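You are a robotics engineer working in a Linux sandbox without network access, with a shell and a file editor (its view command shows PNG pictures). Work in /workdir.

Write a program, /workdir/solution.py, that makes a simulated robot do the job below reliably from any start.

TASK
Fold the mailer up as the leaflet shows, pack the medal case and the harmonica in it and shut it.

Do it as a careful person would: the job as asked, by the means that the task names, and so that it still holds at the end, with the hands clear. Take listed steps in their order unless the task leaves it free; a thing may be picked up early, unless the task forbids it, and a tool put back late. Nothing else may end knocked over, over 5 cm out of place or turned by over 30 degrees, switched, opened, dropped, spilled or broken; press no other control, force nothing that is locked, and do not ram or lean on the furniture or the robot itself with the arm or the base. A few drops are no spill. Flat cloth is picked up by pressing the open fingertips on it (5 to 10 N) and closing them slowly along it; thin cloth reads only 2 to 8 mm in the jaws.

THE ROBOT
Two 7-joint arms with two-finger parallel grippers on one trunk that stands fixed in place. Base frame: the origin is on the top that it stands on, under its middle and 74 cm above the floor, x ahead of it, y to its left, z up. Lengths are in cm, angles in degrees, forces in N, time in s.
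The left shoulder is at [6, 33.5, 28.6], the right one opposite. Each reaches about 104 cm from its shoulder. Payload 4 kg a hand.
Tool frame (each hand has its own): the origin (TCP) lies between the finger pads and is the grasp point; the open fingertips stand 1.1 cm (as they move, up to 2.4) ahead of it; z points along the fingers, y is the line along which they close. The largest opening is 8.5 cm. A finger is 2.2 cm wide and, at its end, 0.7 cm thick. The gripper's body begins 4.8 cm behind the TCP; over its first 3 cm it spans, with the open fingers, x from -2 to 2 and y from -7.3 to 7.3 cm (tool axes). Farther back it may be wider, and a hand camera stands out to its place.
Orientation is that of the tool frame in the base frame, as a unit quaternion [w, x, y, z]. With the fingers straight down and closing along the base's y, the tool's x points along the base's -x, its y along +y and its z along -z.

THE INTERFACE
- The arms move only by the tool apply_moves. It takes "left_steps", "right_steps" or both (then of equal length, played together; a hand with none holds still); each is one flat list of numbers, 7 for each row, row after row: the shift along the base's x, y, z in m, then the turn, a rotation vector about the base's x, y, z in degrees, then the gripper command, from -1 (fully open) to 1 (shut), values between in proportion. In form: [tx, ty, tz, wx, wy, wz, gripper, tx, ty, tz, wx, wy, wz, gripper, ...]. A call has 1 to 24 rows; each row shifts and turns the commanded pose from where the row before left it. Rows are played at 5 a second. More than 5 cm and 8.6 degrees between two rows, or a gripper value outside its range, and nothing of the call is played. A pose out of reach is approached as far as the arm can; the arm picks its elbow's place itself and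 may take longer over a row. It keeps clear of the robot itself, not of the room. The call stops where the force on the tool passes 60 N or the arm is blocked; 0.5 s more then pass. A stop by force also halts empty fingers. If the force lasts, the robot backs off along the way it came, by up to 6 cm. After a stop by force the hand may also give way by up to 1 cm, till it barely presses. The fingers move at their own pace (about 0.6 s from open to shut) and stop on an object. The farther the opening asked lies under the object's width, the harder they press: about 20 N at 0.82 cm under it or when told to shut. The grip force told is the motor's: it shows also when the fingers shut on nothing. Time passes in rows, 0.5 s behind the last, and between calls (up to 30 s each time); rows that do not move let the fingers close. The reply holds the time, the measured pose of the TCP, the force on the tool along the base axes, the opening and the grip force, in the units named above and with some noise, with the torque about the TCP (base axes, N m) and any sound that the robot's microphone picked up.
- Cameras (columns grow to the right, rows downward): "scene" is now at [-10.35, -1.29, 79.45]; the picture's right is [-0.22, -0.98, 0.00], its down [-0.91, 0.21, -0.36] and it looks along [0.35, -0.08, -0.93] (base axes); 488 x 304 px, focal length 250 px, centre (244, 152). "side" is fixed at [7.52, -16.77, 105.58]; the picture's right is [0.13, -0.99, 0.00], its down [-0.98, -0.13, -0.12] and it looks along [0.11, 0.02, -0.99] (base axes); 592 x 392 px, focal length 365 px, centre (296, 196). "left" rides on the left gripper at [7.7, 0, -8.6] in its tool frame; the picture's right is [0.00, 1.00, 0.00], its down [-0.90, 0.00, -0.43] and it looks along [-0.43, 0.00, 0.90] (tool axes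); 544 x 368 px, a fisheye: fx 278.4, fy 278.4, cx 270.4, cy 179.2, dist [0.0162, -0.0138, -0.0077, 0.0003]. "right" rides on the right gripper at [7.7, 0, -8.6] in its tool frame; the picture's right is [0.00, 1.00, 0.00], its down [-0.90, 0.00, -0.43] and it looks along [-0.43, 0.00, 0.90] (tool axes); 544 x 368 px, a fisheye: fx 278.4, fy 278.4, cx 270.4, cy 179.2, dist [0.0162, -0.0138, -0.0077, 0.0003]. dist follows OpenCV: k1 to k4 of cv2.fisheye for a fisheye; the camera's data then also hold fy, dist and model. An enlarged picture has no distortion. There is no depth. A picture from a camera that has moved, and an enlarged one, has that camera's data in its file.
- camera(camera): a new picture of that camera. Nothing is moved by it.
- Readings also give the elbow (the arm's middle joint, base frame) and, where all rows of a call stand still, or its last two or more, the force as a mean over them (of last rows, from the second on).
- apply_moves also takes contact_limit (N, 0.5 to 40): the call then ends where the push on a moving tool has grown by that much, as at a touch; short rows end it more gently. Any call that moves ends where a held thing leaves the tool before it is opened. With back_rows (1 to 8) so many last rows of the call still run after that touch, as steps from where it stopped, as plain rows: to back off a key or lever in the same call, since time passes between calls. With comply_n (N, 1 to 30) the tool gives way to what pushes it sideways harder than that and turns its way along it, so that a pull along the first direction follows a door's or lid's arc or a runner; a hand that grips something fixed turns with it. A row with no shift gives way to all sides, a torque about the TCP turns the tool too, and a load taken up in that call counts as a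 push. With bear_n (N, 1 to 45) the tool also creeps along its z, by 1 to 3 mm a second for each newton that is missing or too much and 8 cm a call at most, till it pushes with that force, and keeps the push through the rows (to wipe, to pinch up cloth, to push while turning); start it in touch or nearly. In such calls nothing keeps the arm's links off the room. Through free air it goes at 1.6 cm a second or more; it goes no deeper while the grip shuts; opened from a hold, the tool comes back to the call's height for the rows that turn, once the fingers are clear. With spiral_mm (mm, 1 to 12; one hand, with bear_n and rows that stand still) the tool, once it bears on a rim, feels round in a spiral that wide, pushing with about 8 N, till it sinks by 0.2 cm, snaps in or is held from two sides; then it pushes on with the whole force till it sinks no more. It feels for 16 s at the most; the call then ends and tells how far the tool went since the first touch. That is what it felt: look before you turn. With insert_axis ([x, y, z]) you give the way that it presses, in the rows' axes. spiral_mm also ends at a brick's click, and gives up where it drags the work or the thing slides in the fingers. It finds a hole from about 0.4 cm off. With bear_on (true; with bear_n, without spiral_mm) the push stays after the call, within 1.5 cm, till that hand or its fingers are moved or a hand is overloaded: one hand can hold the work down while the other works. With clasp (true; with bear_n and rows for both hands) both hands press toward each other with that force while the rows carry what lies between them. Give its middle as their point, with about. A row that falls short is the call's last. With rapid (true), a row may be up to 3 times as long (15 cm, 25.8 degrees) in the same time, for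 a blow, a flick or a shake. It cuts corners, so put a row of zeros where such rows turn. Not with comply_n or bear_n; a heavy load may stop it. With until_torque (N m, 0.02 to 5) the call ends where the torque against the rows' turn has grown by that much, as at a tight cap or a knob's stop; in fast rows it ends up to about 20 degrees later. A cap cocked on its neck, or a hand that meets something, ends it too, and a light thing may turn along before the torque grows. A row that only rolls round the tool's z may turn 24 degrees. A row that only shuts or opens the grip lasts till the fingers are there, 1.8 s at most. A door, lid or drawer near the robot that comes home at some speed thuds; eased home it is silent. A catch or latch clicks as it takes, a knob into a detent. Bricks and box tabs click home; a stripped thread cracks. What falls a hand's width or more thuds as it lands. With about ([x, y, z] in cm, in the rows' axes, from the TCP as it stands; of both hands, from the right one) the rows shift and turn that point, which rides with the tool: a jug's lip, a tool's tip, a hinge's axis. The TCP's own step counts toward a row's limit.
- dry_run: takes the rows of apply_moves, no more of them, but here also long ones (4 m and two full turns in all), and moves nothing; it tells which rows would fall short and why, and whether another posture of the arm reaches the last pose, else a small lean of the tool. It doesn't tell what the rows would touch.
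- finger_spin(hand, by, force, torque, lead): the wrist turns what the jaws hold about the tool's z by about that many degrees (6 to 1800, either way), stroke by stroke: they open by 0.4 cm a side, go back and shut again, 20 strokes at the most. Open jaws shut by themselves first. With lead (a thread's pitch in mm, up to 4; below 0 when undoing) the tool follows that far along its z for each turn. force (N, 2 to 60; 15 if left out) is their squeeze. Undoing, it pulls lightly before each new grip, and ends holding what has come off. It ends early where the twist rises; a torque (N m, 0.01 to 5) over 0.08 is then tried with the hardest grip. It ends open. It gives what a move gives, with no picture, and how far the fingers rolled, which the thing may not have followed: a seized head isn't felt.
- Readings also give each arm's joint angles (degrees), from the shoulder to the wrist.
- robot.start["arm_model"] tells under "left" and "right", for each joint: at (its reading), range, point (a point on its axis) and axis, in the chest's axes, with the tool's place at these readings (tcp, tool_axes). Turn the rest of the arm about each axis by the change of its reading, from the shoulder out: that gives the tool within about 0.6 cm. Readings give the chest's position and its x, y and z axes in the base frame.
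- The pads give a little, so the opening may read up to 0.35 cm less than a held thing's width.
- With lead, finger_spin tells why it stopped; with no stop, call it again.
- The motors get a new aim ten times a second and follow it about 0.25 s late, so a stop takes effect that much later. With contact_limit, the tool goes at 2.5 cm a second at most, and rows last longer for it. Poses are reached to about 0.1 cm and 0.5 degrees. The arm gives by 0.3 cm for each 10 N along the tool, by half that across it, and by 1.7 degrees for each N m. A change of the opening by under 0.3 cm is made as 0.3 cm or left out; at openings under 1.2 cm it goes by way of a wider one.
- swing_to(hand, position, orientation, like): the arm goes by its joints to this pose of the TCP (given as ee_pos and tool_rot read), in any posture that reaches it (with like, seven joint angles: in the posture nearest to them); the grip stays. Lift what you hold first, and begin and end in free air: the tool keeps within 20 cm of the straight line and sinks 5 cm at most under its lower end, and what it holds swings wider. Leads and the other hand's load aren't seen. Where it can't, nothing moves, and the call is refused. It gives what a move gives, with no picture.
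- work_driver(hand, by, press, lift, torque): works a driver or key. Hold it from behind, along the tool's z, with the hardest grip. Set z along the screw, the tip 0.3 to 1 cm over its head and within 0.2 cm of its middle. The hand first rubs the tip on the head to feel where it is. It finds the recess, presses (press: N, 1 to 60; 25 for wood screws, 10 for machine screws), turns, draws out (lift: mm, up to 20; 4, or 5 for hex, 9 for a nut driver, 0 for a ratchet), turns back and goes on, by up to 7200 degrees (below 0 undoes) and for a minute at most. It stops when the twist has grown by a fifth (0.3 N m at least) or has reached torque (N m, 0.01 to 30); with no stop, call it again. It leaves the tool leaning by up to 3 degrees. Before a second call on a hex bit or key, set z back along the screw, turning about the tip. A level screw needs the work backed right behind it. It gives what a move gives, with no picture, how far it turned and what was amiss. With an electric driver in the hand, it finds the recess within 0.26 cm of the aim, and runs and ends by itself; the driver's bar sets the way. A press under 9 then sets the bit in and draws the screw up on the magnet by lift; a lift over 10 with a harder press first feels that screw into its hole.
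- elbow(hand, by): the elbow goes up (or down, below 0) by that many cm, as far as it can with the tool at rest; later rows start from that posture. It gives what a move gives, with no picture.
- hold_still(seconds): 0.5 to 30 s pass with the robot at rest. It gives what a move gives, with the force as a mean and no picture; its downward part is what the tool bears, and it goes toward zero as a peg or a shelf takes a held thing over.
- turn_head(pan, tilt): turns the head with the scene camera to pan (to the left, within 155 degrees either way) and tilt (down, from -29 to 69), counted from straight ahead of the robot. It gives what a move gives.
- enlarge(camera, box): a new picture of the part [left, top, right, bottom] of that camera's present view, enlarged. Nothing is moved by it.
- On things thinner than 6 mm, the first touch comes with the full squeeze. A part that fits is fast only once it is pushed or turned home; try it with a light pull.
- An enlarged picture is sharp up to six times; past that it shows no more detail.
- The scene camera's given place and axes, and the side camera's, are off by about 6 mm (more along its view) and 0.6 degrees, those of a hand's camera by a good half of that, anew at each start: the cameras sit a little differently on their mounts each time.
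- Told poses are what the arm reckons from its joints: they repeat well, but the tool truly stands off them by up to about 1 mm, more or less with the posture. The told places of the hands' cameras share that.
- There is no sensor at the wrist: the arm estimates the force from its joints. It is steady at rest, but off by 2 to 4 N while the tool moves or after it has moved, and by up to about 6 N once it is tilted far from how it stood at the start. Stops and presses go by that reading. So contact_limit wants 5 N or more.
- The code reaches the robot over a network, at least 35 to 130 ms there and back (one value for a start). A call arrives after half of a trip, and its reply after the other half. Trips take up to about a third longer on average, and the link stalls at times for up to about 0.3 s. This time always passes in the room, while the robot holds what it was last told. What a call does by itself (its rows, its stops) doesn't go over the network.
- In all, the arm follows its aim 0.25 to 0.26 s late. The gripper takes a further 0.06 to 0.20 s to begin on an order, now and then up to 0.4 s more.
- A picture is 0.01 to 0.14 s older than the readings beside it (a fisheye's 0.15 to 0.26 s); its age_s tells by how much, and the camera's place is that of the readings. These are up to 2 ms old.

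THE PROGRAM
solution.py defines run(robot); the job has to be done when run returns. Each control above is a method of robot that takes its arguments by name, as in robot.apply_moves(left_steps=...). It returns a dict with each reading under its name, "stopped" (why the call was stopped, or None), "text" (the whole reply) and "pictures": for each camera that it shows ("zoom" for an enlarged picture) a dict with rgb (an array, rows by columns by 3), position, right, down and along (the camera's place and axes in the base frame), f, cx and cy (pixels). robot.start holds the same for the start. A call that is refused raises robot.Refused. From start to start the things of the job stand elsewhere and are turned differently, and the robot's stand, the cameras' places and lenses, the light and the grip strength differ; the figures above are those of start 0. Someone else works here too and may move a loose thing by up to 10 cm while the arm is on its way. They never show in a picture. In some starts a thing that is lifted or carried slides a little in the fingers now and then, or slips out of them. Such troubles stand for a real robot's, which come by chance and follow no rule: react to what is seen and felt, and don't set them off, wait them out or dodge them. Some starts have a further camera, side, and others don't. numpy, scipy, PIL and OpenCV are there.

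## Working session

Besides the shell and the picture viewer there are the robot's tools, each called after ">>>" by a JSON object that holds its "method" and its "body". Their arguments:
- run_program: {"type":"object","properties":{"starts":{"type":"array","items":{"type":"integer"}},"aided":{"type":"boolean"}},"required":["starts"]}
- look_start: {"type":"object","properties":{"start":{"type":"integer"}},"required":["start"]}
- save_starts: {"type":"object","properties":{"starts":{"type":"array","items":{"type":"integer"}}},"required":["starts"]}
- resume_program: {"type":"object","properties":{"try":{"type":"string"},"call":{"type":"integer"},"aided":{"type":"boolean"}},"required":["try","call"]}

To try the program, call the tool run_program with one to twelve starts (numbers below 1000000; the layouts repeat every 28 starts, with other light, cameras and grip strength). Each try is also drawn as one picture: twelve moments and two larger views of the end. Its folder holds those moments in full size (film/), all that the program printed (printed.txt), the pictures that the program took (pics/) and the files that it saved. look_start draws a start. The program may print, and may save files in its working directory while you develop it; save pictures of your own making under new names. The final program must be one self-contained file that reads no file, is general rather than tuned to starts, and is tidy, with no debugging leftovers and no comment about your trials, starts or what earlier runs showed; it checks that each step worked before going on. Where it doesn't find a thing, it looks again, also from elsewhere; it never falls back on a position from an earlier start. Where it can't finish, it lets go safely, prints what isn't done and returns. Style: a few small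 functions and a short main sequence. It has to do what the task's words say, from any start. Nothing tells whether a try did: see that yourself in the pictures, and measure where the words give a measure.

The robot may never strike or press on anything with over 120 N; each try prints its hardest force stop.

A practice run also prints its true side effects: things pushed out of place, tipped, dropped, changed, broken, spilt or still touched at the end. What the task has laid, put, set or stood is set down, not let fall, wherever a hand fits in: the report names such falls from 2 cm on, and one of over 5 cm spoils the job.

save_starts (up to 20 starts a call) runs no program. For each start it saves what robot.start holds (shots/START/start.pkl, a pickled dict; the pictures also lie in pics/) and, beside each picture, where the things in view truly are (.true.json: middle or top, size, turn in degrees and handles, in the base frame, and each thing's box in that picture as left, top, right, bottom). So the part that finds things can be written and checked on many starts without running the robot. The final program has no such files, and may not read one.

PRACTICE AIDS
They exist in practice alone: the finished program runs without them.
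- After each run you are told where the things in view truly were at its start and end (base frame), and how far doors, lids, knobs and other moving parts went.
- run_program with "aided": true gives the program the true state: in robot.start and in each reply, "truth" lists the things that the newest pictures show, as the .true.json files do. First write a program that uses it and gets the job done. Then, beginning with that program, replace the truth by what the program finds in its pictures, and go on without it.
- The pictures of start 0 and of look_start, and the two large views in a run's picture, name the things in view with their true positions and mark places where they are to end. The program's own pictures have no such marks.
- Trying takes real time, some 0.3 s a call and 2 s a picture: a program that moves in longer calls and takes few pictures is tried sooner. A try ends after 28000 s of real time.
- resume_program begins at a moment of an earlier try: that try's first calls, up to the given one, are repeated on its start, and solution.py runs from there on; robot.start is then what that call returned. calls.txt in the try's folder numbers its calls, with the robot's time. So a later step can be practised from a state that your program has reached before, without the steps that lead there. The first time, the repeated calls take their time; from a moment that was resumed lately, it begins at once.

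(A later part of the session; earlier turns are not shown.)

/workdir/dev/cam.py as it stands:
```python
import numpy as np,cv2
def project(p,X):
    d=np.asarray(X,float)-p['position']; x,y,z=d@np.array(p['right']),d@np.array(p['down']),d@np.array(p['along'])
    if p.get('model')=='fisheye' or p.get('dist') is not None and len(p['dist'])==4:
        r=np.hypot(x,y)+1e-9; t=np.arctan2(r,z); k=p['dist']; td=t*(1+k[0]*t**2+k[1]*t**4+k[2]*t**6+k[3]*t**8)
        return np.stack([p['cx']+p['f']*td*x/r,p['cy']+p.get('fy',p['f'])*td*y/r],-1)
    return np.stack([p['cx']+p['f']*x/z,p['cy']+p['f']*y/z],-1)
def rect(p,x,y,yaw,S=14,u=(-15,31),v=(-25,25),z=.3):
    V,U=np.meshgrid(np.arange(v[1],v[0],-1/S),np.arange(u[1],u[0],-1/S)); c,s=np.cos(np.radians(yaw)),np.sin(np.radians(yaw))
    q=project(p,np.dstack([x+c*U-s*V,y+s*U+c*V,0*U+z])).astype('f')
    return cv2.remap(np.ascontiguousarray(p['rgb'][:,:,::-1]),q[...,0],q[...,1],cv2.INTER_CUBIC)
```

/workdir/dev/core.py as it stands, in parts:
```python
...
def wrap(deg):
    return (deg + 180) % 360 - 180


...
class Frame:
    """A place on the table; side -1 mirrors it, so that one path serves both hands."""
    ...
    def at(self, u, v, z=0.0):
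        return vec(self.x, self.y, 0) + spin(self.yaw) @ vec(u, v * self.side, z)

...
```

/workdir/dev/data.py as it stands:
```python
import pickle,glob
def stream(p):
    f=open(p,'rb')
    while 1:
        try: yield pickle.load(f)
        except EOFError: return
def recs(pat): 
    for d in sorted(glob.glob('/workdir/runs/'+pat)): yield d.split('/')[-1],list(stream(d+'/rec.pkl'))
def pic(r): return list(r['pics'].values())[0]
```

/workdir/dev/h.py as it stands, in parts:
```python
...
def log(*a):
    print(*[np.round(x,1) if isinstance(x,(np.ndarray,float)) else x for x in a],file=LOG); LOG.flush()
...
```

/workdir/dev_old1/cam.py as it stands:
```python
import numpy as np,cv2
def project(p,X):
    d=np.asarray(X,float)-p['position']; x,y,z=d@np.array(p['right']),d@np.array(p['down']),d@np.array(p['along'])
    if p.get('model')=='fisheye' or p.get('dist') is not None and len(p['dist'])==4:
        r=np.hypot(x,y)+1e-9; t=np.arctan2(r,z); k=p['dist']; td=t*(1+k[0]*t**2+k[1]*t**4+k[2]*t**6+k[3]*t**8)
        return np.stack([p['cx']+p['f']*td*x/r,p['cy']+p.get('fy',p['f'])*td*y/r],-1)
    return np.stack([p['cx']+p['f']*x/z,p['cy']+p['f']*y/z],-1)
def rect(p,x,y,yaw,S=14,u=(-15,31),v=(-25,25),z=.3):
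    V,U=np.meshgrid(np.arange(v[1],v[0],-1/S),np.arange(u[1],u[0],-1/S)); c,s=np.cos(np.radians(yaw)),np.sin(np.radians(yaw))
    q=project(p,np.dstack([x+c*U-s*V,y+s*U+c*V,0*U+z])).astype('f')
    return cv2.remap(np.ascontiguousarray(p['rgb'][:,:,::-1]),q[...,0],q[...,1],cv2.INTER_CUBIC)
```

View /workdir/v/a.png

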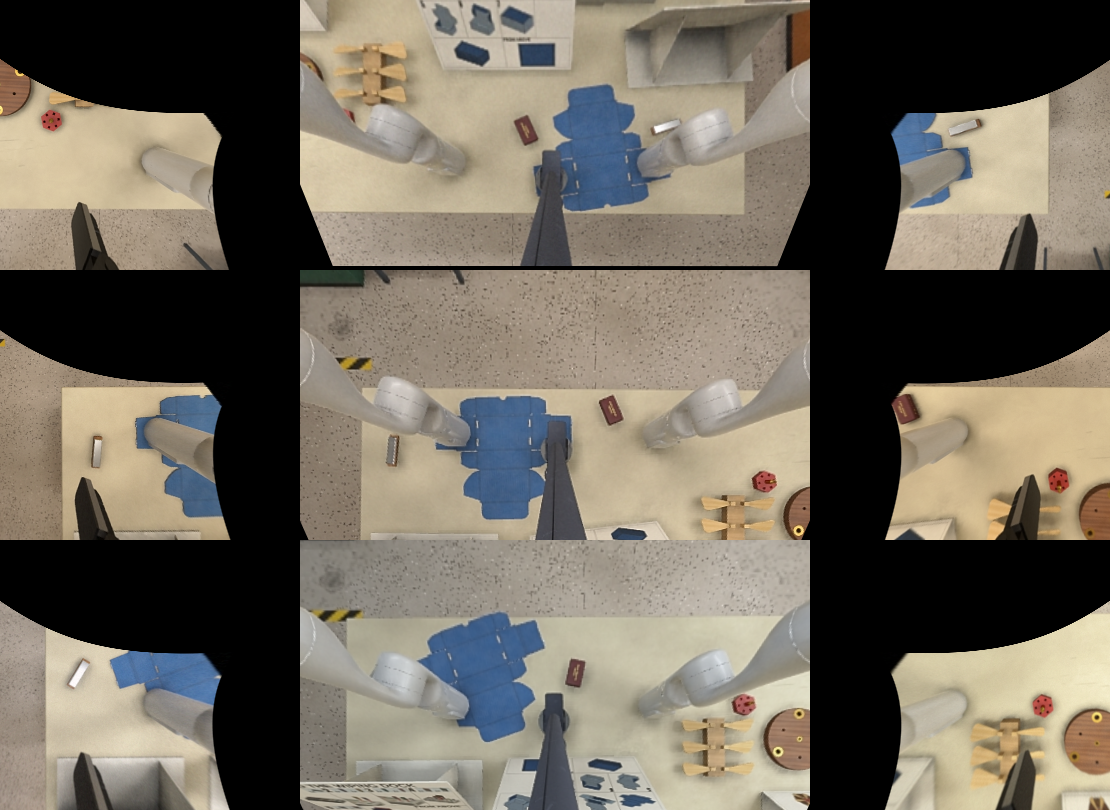

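```bash
cd /workdir && python - <<'E'
exec(open('dev/data.py').read()); exec(open('dev/core.py').read())
import numpy as np,cv2
exec(open('dev/cam.py').read())
def samp(p,P):
    q=project(p,P).astype('f').reshape(1,-1,2); return cv2.remap(p['rgb'],q[...,0],q[...,1],cv2.INTER_LINEAR)[0].astype(float)
def grid(f,a,b,z,u0=0): return np.array([f.at(u+u0,v,z) for u in np.linspace(-a,a,15) for v in np.linspace(-b,b,15)])
def L(c): c=np.log(c+4); return np.stack([c[...,0]-c[...,1],c[...,2]-c[...,1],c[...,1]],-1)
def table(p):
    X,Y=np.meshgrid(np.arange(-10,35,.5),np.arange(-70,70,.5)); c=L(samp(p,np.dstack([X,Y,0*X]).reshape(-1,3))); c=c[c[:,2]>4]
    k=np.percentile(c[:,1],10)
    for _ in range(3): t=np.median(c[abs(c[:,1]-k)<.06],0); k=t[1]
    return t
S={}
for n,R in recs('088*'):
    for r in R:
        if r['tag'].startswith('snap'): continue
        p=pic(r); cam='scene' if p['position'][2]>70 else 'hand'; t=table(p); T=r['T']
        def add(k,P): S.setdefault((cam,k),[]).append(np.percentile(L(samp(p,P))-t,[15,50,85],axis=0))
        m=T['mailer']; b=Frame(*m['centre'][:2],m['yaw']+90)
        S.setdefault((cam,'TABLEabs'),[]).append(np.array([t]*3))
        if r['tag']in('zoom','calib'): add('blue',grid(b,3,3,.3,8 if abs(wrap(b.yaw))<90 else 0))
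        for it,a,w in(('medal case',3.5,1.8),('harmonica',3.5,.8)):
            if r['tag']=='hover '+it or r['tag']=='survey' and cam=='scene' and it=='medal case':
                f=Frame(*T[it]['centre'][:2],T[it]['yaw']); add(it,grid(f,a,w,1.9))
        if r['tag']=='survey' and cam=='scene':
            add('robot',grid(Frame(6,-33.5,0),2,2,28)); add('post',grid(Frame(-2,0,0),2,1,25))
            add('floor',grid(Frame(45 if abs(wrap(b.yaw))>90 else -22,-25,0),5,10,0))
for k,v in sorted(S.items()):
    v=np.array(v); print(k,len(v),*[f"{nm} {v[:,0,i].min():.2f}/{np.median(v[:,1,i]):.2f}[{v[:,1,i].min():.2f},{v[:,1,i].max():.2f}]/{v[:,2,i].max():.2f}" for i,nm in enumerate(('r/g','b/g','lum'))])
ims=[]
for n,R in recs('088*'):
    for r in R:
        if r['tag'].startswith('hover'): ims.append(cv2.resize(pic(r)['rgb'][:,:,::-1],(204,138),interpolation=cv2.INTER_AREA))
while len(ims)%6: ims.append(0*ims[0])
cv2.imwrite('v/a.png',np.vstack([np.hstack(ims[i:i+6]) for i in range(0,len(ims),6)]))
E
```

```text
('hand', 'TABLEabs') 72 r/g 0.01/0.06[0.01,0.18]/0.18 b/g -0.28/-0.15[-0.28,-0.09]/-0.09 lum 4.60/5.23[4.60,5.43]/5.43
('hand', 'blue') 24 r/g -0.46/-0.43[-0.44,-0.40]/0.03 b/g -0.02/0.49[0.46,0.51]/0.52 lum -3.74/-0.53[-0.64,-0.48]/-0.44
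('hand', 'harmonica') 12 r/g -0.13/-0.05[-0.06,-0.03]/0.03 b/g -0.02/0.13[0.10,0.15]/0.16 lum -1.43/-0.21[-0.53,0.11]/0.40
('hand', 'medal case') 12 r/g 0.22/0.41[0.38,0.46]/0.50 b/g -0.09/0.16[0.14,0.18]/0.20 lum -1.39/-1.12[-1.23,-0.98]/-0.69
('scene', 'TABLEabs') 24 r/g 0.01/0.05[0.01,0.09]/0.09 b/g -0.17/-0.14[-0.17,-0.09]/-0.09 lum 5.04/5.13[5.04,5.26]/5.26
('scene', 'blue') 12 r/g -0.47/-0.44[-0.44,-0.43]/-0.40 b/g 0.48/0.50[0.49,0.51]/0.53 lum -0.62/-0.55[-0.60,-0.42]/-0.40
('scene', 'floor') 12 r/g -0.02/0.02[0.01,0.03]/0.04 b/g 0.02/0.05[0.03,0.06]/0.11 lum -3.68/-0.12[-0.33,-0.06]/-0.02
('scene', 'medal case') 12 r/g -0.05/0.36[-0.05,0.39]/0.43 b/g -0.07/0.08[0.02,0.14]/0.17 lum -1.23/-0.94[-1.03,0.13]/0.16
('scene', 'post') 12 r/g -0.11/-0.07[-0.09,-0.06]/-0.03 b/g 0.18/0.23[0.20,0.26]/0.30 lum -1.09/-0.95[-0.99,-0.80]/-0.72
('scene', 'robot') 12 r/g -0.06/-0.05[-0.05,-0.05]/-0.04 b/g 0.12/0.14[0.13,0.15]/0.15 lum -0.10/0.05[-0.02,0.19]/0.21
```

View /workdir/v/a.png

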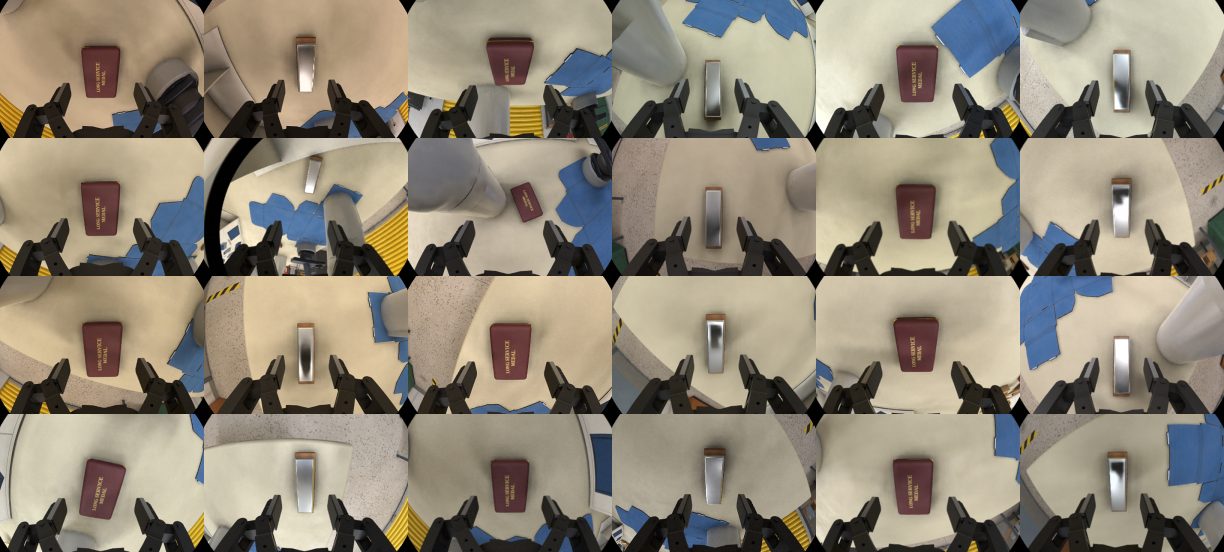

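```bash
cd /workdir && python - <<'E'
exec(open('dev/data.py').read())
import numpy as np,cv2
R=dict(recs('081*'))['081_start19']
ims=[]
for r in R:
    if 'zoom' in r['pics'] and r['n'] in(73,122,138,154,171,206,222,254,316):
        im=pic(r)['rgb'][30:230,100:390,::-1]; ims.append(cv2.resize(im,None,fx=1.5,fy=1.5,interpolation=cv2.INTER_CUBIC))
cv2.imwrite('v/a.png',np.vstack([np.hstack(ims[i:i+3]) for i in range(0,9,3)]))
E
```

```text
(no output)
```

View /workdir/v/a.png

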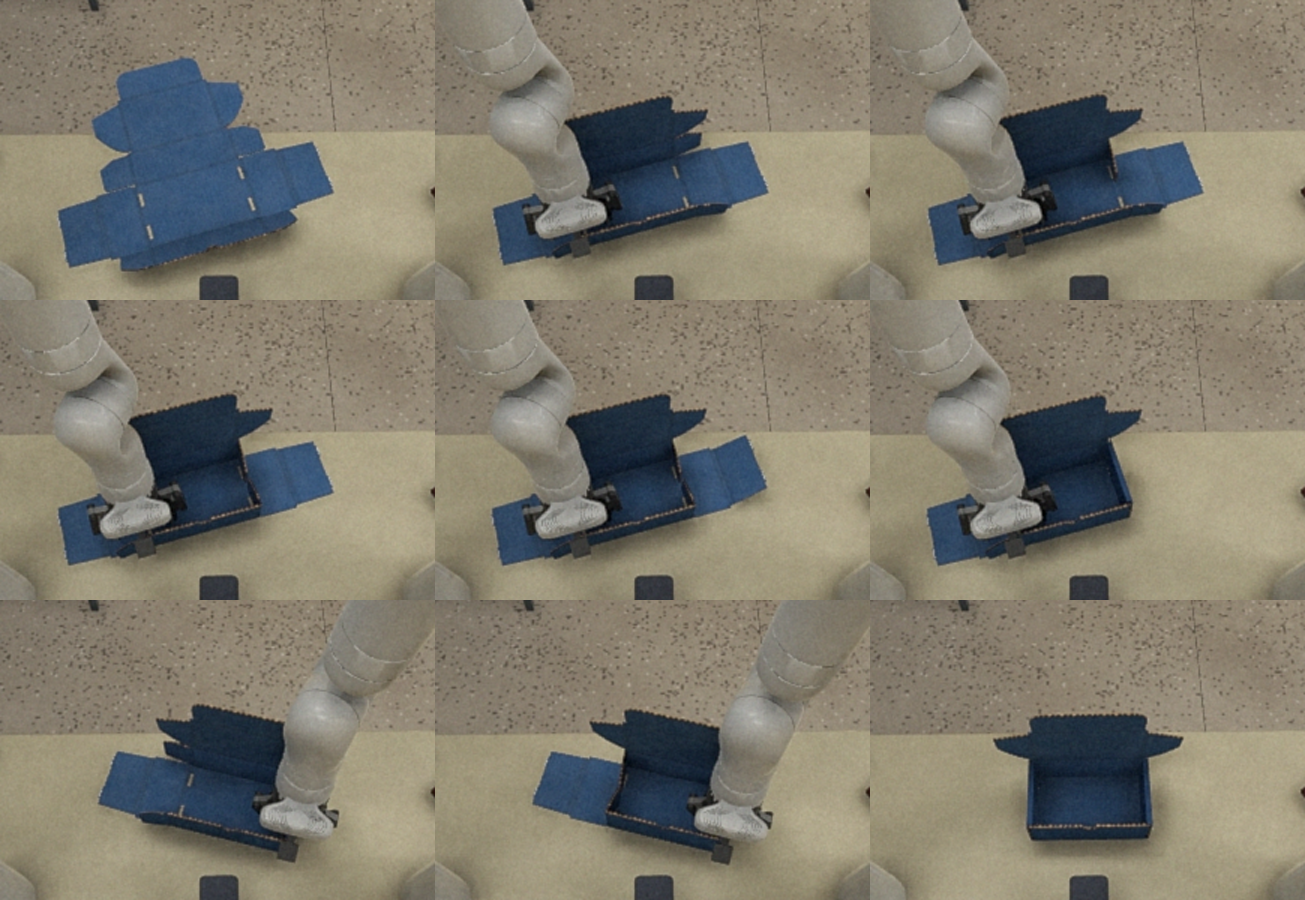

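```bash
cd /workdir && ls && ls dev && wc -l dev/*.py && cat dev/core.py
```

```text
dev
dev_old1
pics
runs
shots
solution.py
start0
v
cam.py
chk
core.py
data.py
e1.py
e10.py
e11.py
e2.py
e3.py
e4.py
e5.py
e6.py
e7.py
e8.py
e9.py
eye0.py
geo.py
h.py
items.py
kin.py
lg
lid.py
ls
main.py
mk
model.py
mont
ortho.py
steps.py
sv.py
t.py
x.py
xlib.py
xp.py
y.py
z.py
   11 dev/cam.py
  226 dev/core.py
    9 dev/data.py
   20 dev/e1.py
   45 dev/e10.py
   19 dev/e11.py
   20 dev/e2.py
   32 dev/e3.py
   47 dev/e4.py
   31 dev/e5.py
   18 dev/e6.py
   41 dev/e7.py
   20 dev/e8.py
   36 dev/e9.py
   25 dev/eye0.py
   48 dev/geo.py
   47 dev/h.py
  119 dev/items.py
   28 dev/kin.py
   75 dev/lid.py
  108 dev/main.py
   43 dev/model.py
   17 dev/ortho.py
  230 dev/steps.py
   19 dev/sv.py
   21 dev/t.py
    6 dev/x.py
   92 dev/xlib.py
    1 dev/xp.py
   17 dev/y.py
   11 dev/z.py
 1482 total
import itertools

import numpy as np
from scipy.spatial.transform import Rotation

SIDE = {"left": 1, "right": -1}
OTHER = {"left": "right", "right": "left"}
UP = np.array([0.0, 0.0, 1.0])
OPEN, OVER_LID = 8.5, 26
ASIDE_POSTURE = [-73, 8, 5, 99, 0, 73, 98]
HALF_U, HALF_V, WALL, LID, LONG, CARD = 5.65, 9.33, 6.27, 10.96, 22.9, 0.3


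class Trouble(Exception):
    pass


def vec(*a):
    return np.array(a, float)


def spin(deg):
    return Rotation.from_euler("z", deg, degrees=True).as_matrix()


def polar(r, deg):
    return r * np.cos(np.radians(deg)), r * np.sin(np.radians(deg))


def wrap(deg):
    return (deg + 180) % 360 - 180


def azimuth(way):
    return np.degrees(np.arctan2(way[1], way[0]))


def aim(camera, lean_x=0.0, lean_y=0.0):
    """Fingers down, the camera toward that azimuth, the wrist leaning toward x and y."""
    lean = Rotation.from_rotvec([-lean_y, lean_x, 0], degrees=True).as_matrix()
    return lean @ spin(camera) @ np.diag([1.0, -1.0, -1.0])


def tips_ahead(gap):
    return 2.4 - 5.715 * (1 - np.sqrt(1 - ((max(gap, 0) / 2 - 0.62) / 5.715) ** 2))


def shoulder(hand):
    return vec(6, 33.5 * SIDE[hand], 28.6)


def bearing(hand, tip):
    return azimuth(tip - shoulder(hand))


def roll(hand, pose):
    """The camera's azimuth, counted from straight away from the shoulder; the wrist's range ends near 180."""
    tip, rot, _ = pose
    return wrap(azimuth((rot[0, 0] - rot[1, 1], rot[1, 0] + rot[0, 1])) - bearing(hand, tip))


def stretch(hand, tip, rot):
    return np.linalg.norm(tip - 33.0 * rot[:, 2] - shoulder(hand))


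def easy(hand, tip, rot):
    """Whether the elbow need neither fold too tightly nor pass over the shoulder."""
    return stretch(hand, tip, rot) > 26.5 and stretch(hand, tip - 42 * UP, rot) > 37


def unfolded(hand, pose, yaw=0.0, least=0):
    """The pose, tipped toward that azimuth just so far that the arm takes it easily."""
    tip, rot, gap = pose
    axis = np.cross(spin(yaw)[:, 0], rot[:, 2])
    for deg in range(least, 40):
        tipped = Rotation.from_rotvec(deg * axis / np.linalg.norm(axis), degrees=True).as_matrix() @ rot
        if easy(hand, tip, tipped):
            break
    return tip + UP * 1.1 * abs(tipped[2, 0]), tipped, gap


def raised(pose, by):
    return pose[0] + by * UP, *pose[1:]


def between(a, b, share):
    turn = Rotation.from_matrix(b[1] @ a[1].T).as_rotvec()
    return a[0] + share * (b[0] - a[0]), Rotation.from_rotvec(share * turn).as_matrix() @ a[1], a[2] + share * (b[2] - a[2])


class Frame:
    """A place on the table; side -1 mirrors it, so that one path serves both hands."""

    def __init__(self, x, y, yaw, side=1):
        self.x, self.y, self.yaw, self.side = x, y, yaw, side

    def of(self, hand):
        return Frame(self.x, self.y, self.yaw, SIDE[hand])

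    def at(self, u, v, z=0.0):
        return vec(self.x, self.y, 0) + spin(self.yaw) @ vec(u, v * self.side, z)

    def beyond(self, u, v, turn=0.0):
        return Frame(*self.at(u, v)[:2], wrap(self.yaw + turn * self.side), self.side)

    def pose(self, u, v, z, camera, lean_u=0.0, lean_v=0.0, gap=0.0):
        return self.at(u, v, z), spin(self.yaw) @ aim(camera * self.side, lean_u, lean_v * self.side), gap


def aside(hand):
    return Frame(0, 0, 0).of(hand).pose(14, 68, 22, -20)


class Arms:
    """Moves the hands along lists of poses: (middle of the fingertips, orientation, opening)."""

    def __init__(self, robot):
        self.robot, self.now = robot, robot.start
        self.gap = {h: robot.start[h + "_finger_gap"] for h in SIDE}
        self.sent = {}
        self.heard = ""

    def call(self, name, **args):
        reply = getattr(self.robot, name)(**args)
        if "left_ee_pos" in reply:
            self.now = reply
        self.heard += reply["text"]
        return reply

    def tcp(self, hand):
        w, x, y, z = self.now[hand + "_tool_rot"]
        return vec(*self.now[hand + "_ee_pos"]), Rotation.from_quat([x, y, z, w]).as_matrix()

    def pose(self, hand, shift=(0, 0, 0), gap=None):
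        place, rot = self.tcp(hand)
        gap = self.gap[hand] if gap is None else gap
        return place + tips_ahead(gap) * rot[:, 2] + shift, rot, gap

    def rows(self, paths, step, turn, go_on):
        last = {h: self.sent[h] if go_on and h in self.sent else self.tcp(h) for h in paths}
        gaps, rows = dict(self.gap), {h: [] for h in paths}
        for poses in zip(*paths.values()):
            legs = {}
            for hand, (tip, rot, gap) in zip(paths, poses):
                place = tip - tips_ahead(gap) * rot[:, 2]
                legs[hand] = (place - last[hand][0], Rotation.from_matrix(rot @ last[hand][1].T).as_rotvec(degrees=True), gap)
                last[hand] = place, rot
            n = int(max(max(np.linalg.norm(d) / step, np.linalg.norm(w) / turn) for d, w, _ in legs.values())) + 1
            for hand, (d, w, gap) in legs.items():
                grips = np.clip(1 - 2 * np.linspace(gaps[hand], gap, n + 1)[1:] / OPEN, -1, 1)
                rows[hand] += [[*d / n / 100, *w / n, g] for g in grips]
                gaps[hand] = gap
        return rows, last

    def move(self, paths, step=3.5, turn=8.0, go_on=False, **options):
        """True if the whole way was gone."""
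        rows, last = self.rows(paths, step, turn, go_on)
        self.sent = {}
        for first in range(0, len(next(iter(rows.values()))), 24):
            part = {h: r[first:first + 24] for h, r in rows.items()}
            reply = self.call("apply_moves", **{h + "_steps": np.ravel(r).tolist() for h, r in part.items()}, **options)
            self.gap.update({h: OPEN * (1 - r[-1][6]) / 2 for h, r in part.items()})
            if reply["stopped"] or "out of reach" in reply["text"]:
                return False
        if "bear_n" not in options:
            self.sent = last
        return True

    def go(self, hand, *poses, **options):
        return self.move({hand: poses}, **options)

    def insist(self, hand, *poses, go_on=True, **options):
        """Go on where card that slides between the pads is taken for a lost thing."""
        for _ in range(5):
            done = self.go(hand, *poses, go_on=go_on, **options)
            if "left the tool" not in str(self.now["stopped"]):
                break
        return done

    def wait(self, seconds):
        self.call("hold_still", seconds=seconds)

    def press(self, hand, force):
        self.go(hand, *[self.pose(hand)] * 6, bear_n=force, bear_on=True)

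    def glide(self, hand, *corners, exact=True):
        """Through free air, in short legs, each tipped away from the shoulder where it must be."""
        way = []
        for p, q in zip((self.pose(hand), *corners), corners):
            count = int(max(np.linalg.norm(q[0] - p[0]) / 4, np.degrees(Rotation.from_matrix(q[1] @ p[1].T).magnitude()) / 7.5)) + 1
            way += [between(p, q, (i + 1) / count) for i in range(count)]
        way = [p if easy(hand, *p[:2]) else unfolded(hand, p, bearing(hand, p[0])) for p in way]
        return self.go(hand, *way[:-1], corners[-1] if exact else way[-1], step=4.8, turn=8.5)

    def reach(self, hand, pose, height):
        """Up to that height, across (round the arm's base and the post), and down to the pose."""
        first, last = ((np.append(p[0][:2], max(height, p[0][2])), p[1], p[2]) for p in (self.pose(hand), pose))
        a, b = first[0], last[0]
        bends = [(x, y) for x, y, gate in ((31, 38 * SIDE[hand], 0), (23, 0, 8)) if min(a[1], b[1]) + gate < y < max(a[1], b[1]) - gate]
        bends = sorted(bends, key=lambda p: abs(p[1] - a[1])) or [(a + b)[:2] / 2]
        self.glide(hand, first, exact=False)
        for i, bend in enumerate(bends):
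            share = (i + 1) / (len(bends) + 1)
            tip = vec(*bend, height if len(bends) > 1 else min(a[2], b[2]))
            self.glide(hand, (tip, aim(bearing(hand, tip) + (1 - share) * roll(hand, first) + share * roll(hand, last)), pose[2]), exact=False)
            self.call("elbow", hand=hand, by=40)
        return self.glide(hand, last, pose)

    def swing(self, hand, pose, posture):
        x, y, z, w = Rotation.from_matrix(pose[1]).as_quat()
        place = pose[0] - tips_ahead(self.gap[hand]) * pose[1][:, 2]
        self.call("swing_to", hand=hand, position=place.tolist(), orientation=[w, x, y, z], like=posture)
        self.sent = {}

    def swing_aside(self, hand):
        self.swing(hand, raised(aside(hand), 6), ASIDE_POSTURE)

    def lift(self, hand, by=1.5):
        self.insist(hand, self.pose(hand, by * UP), go_on=False)

    def rest(self, hand, height=12):
        self.reach(hand, (*aside(hand)[:2], self.gap[hand]), height)

    def hold(self, hand, pose, height, force=30):
        self.reach(hand, raised(pose, 0.5), height)
        self.press(hand, force)
```

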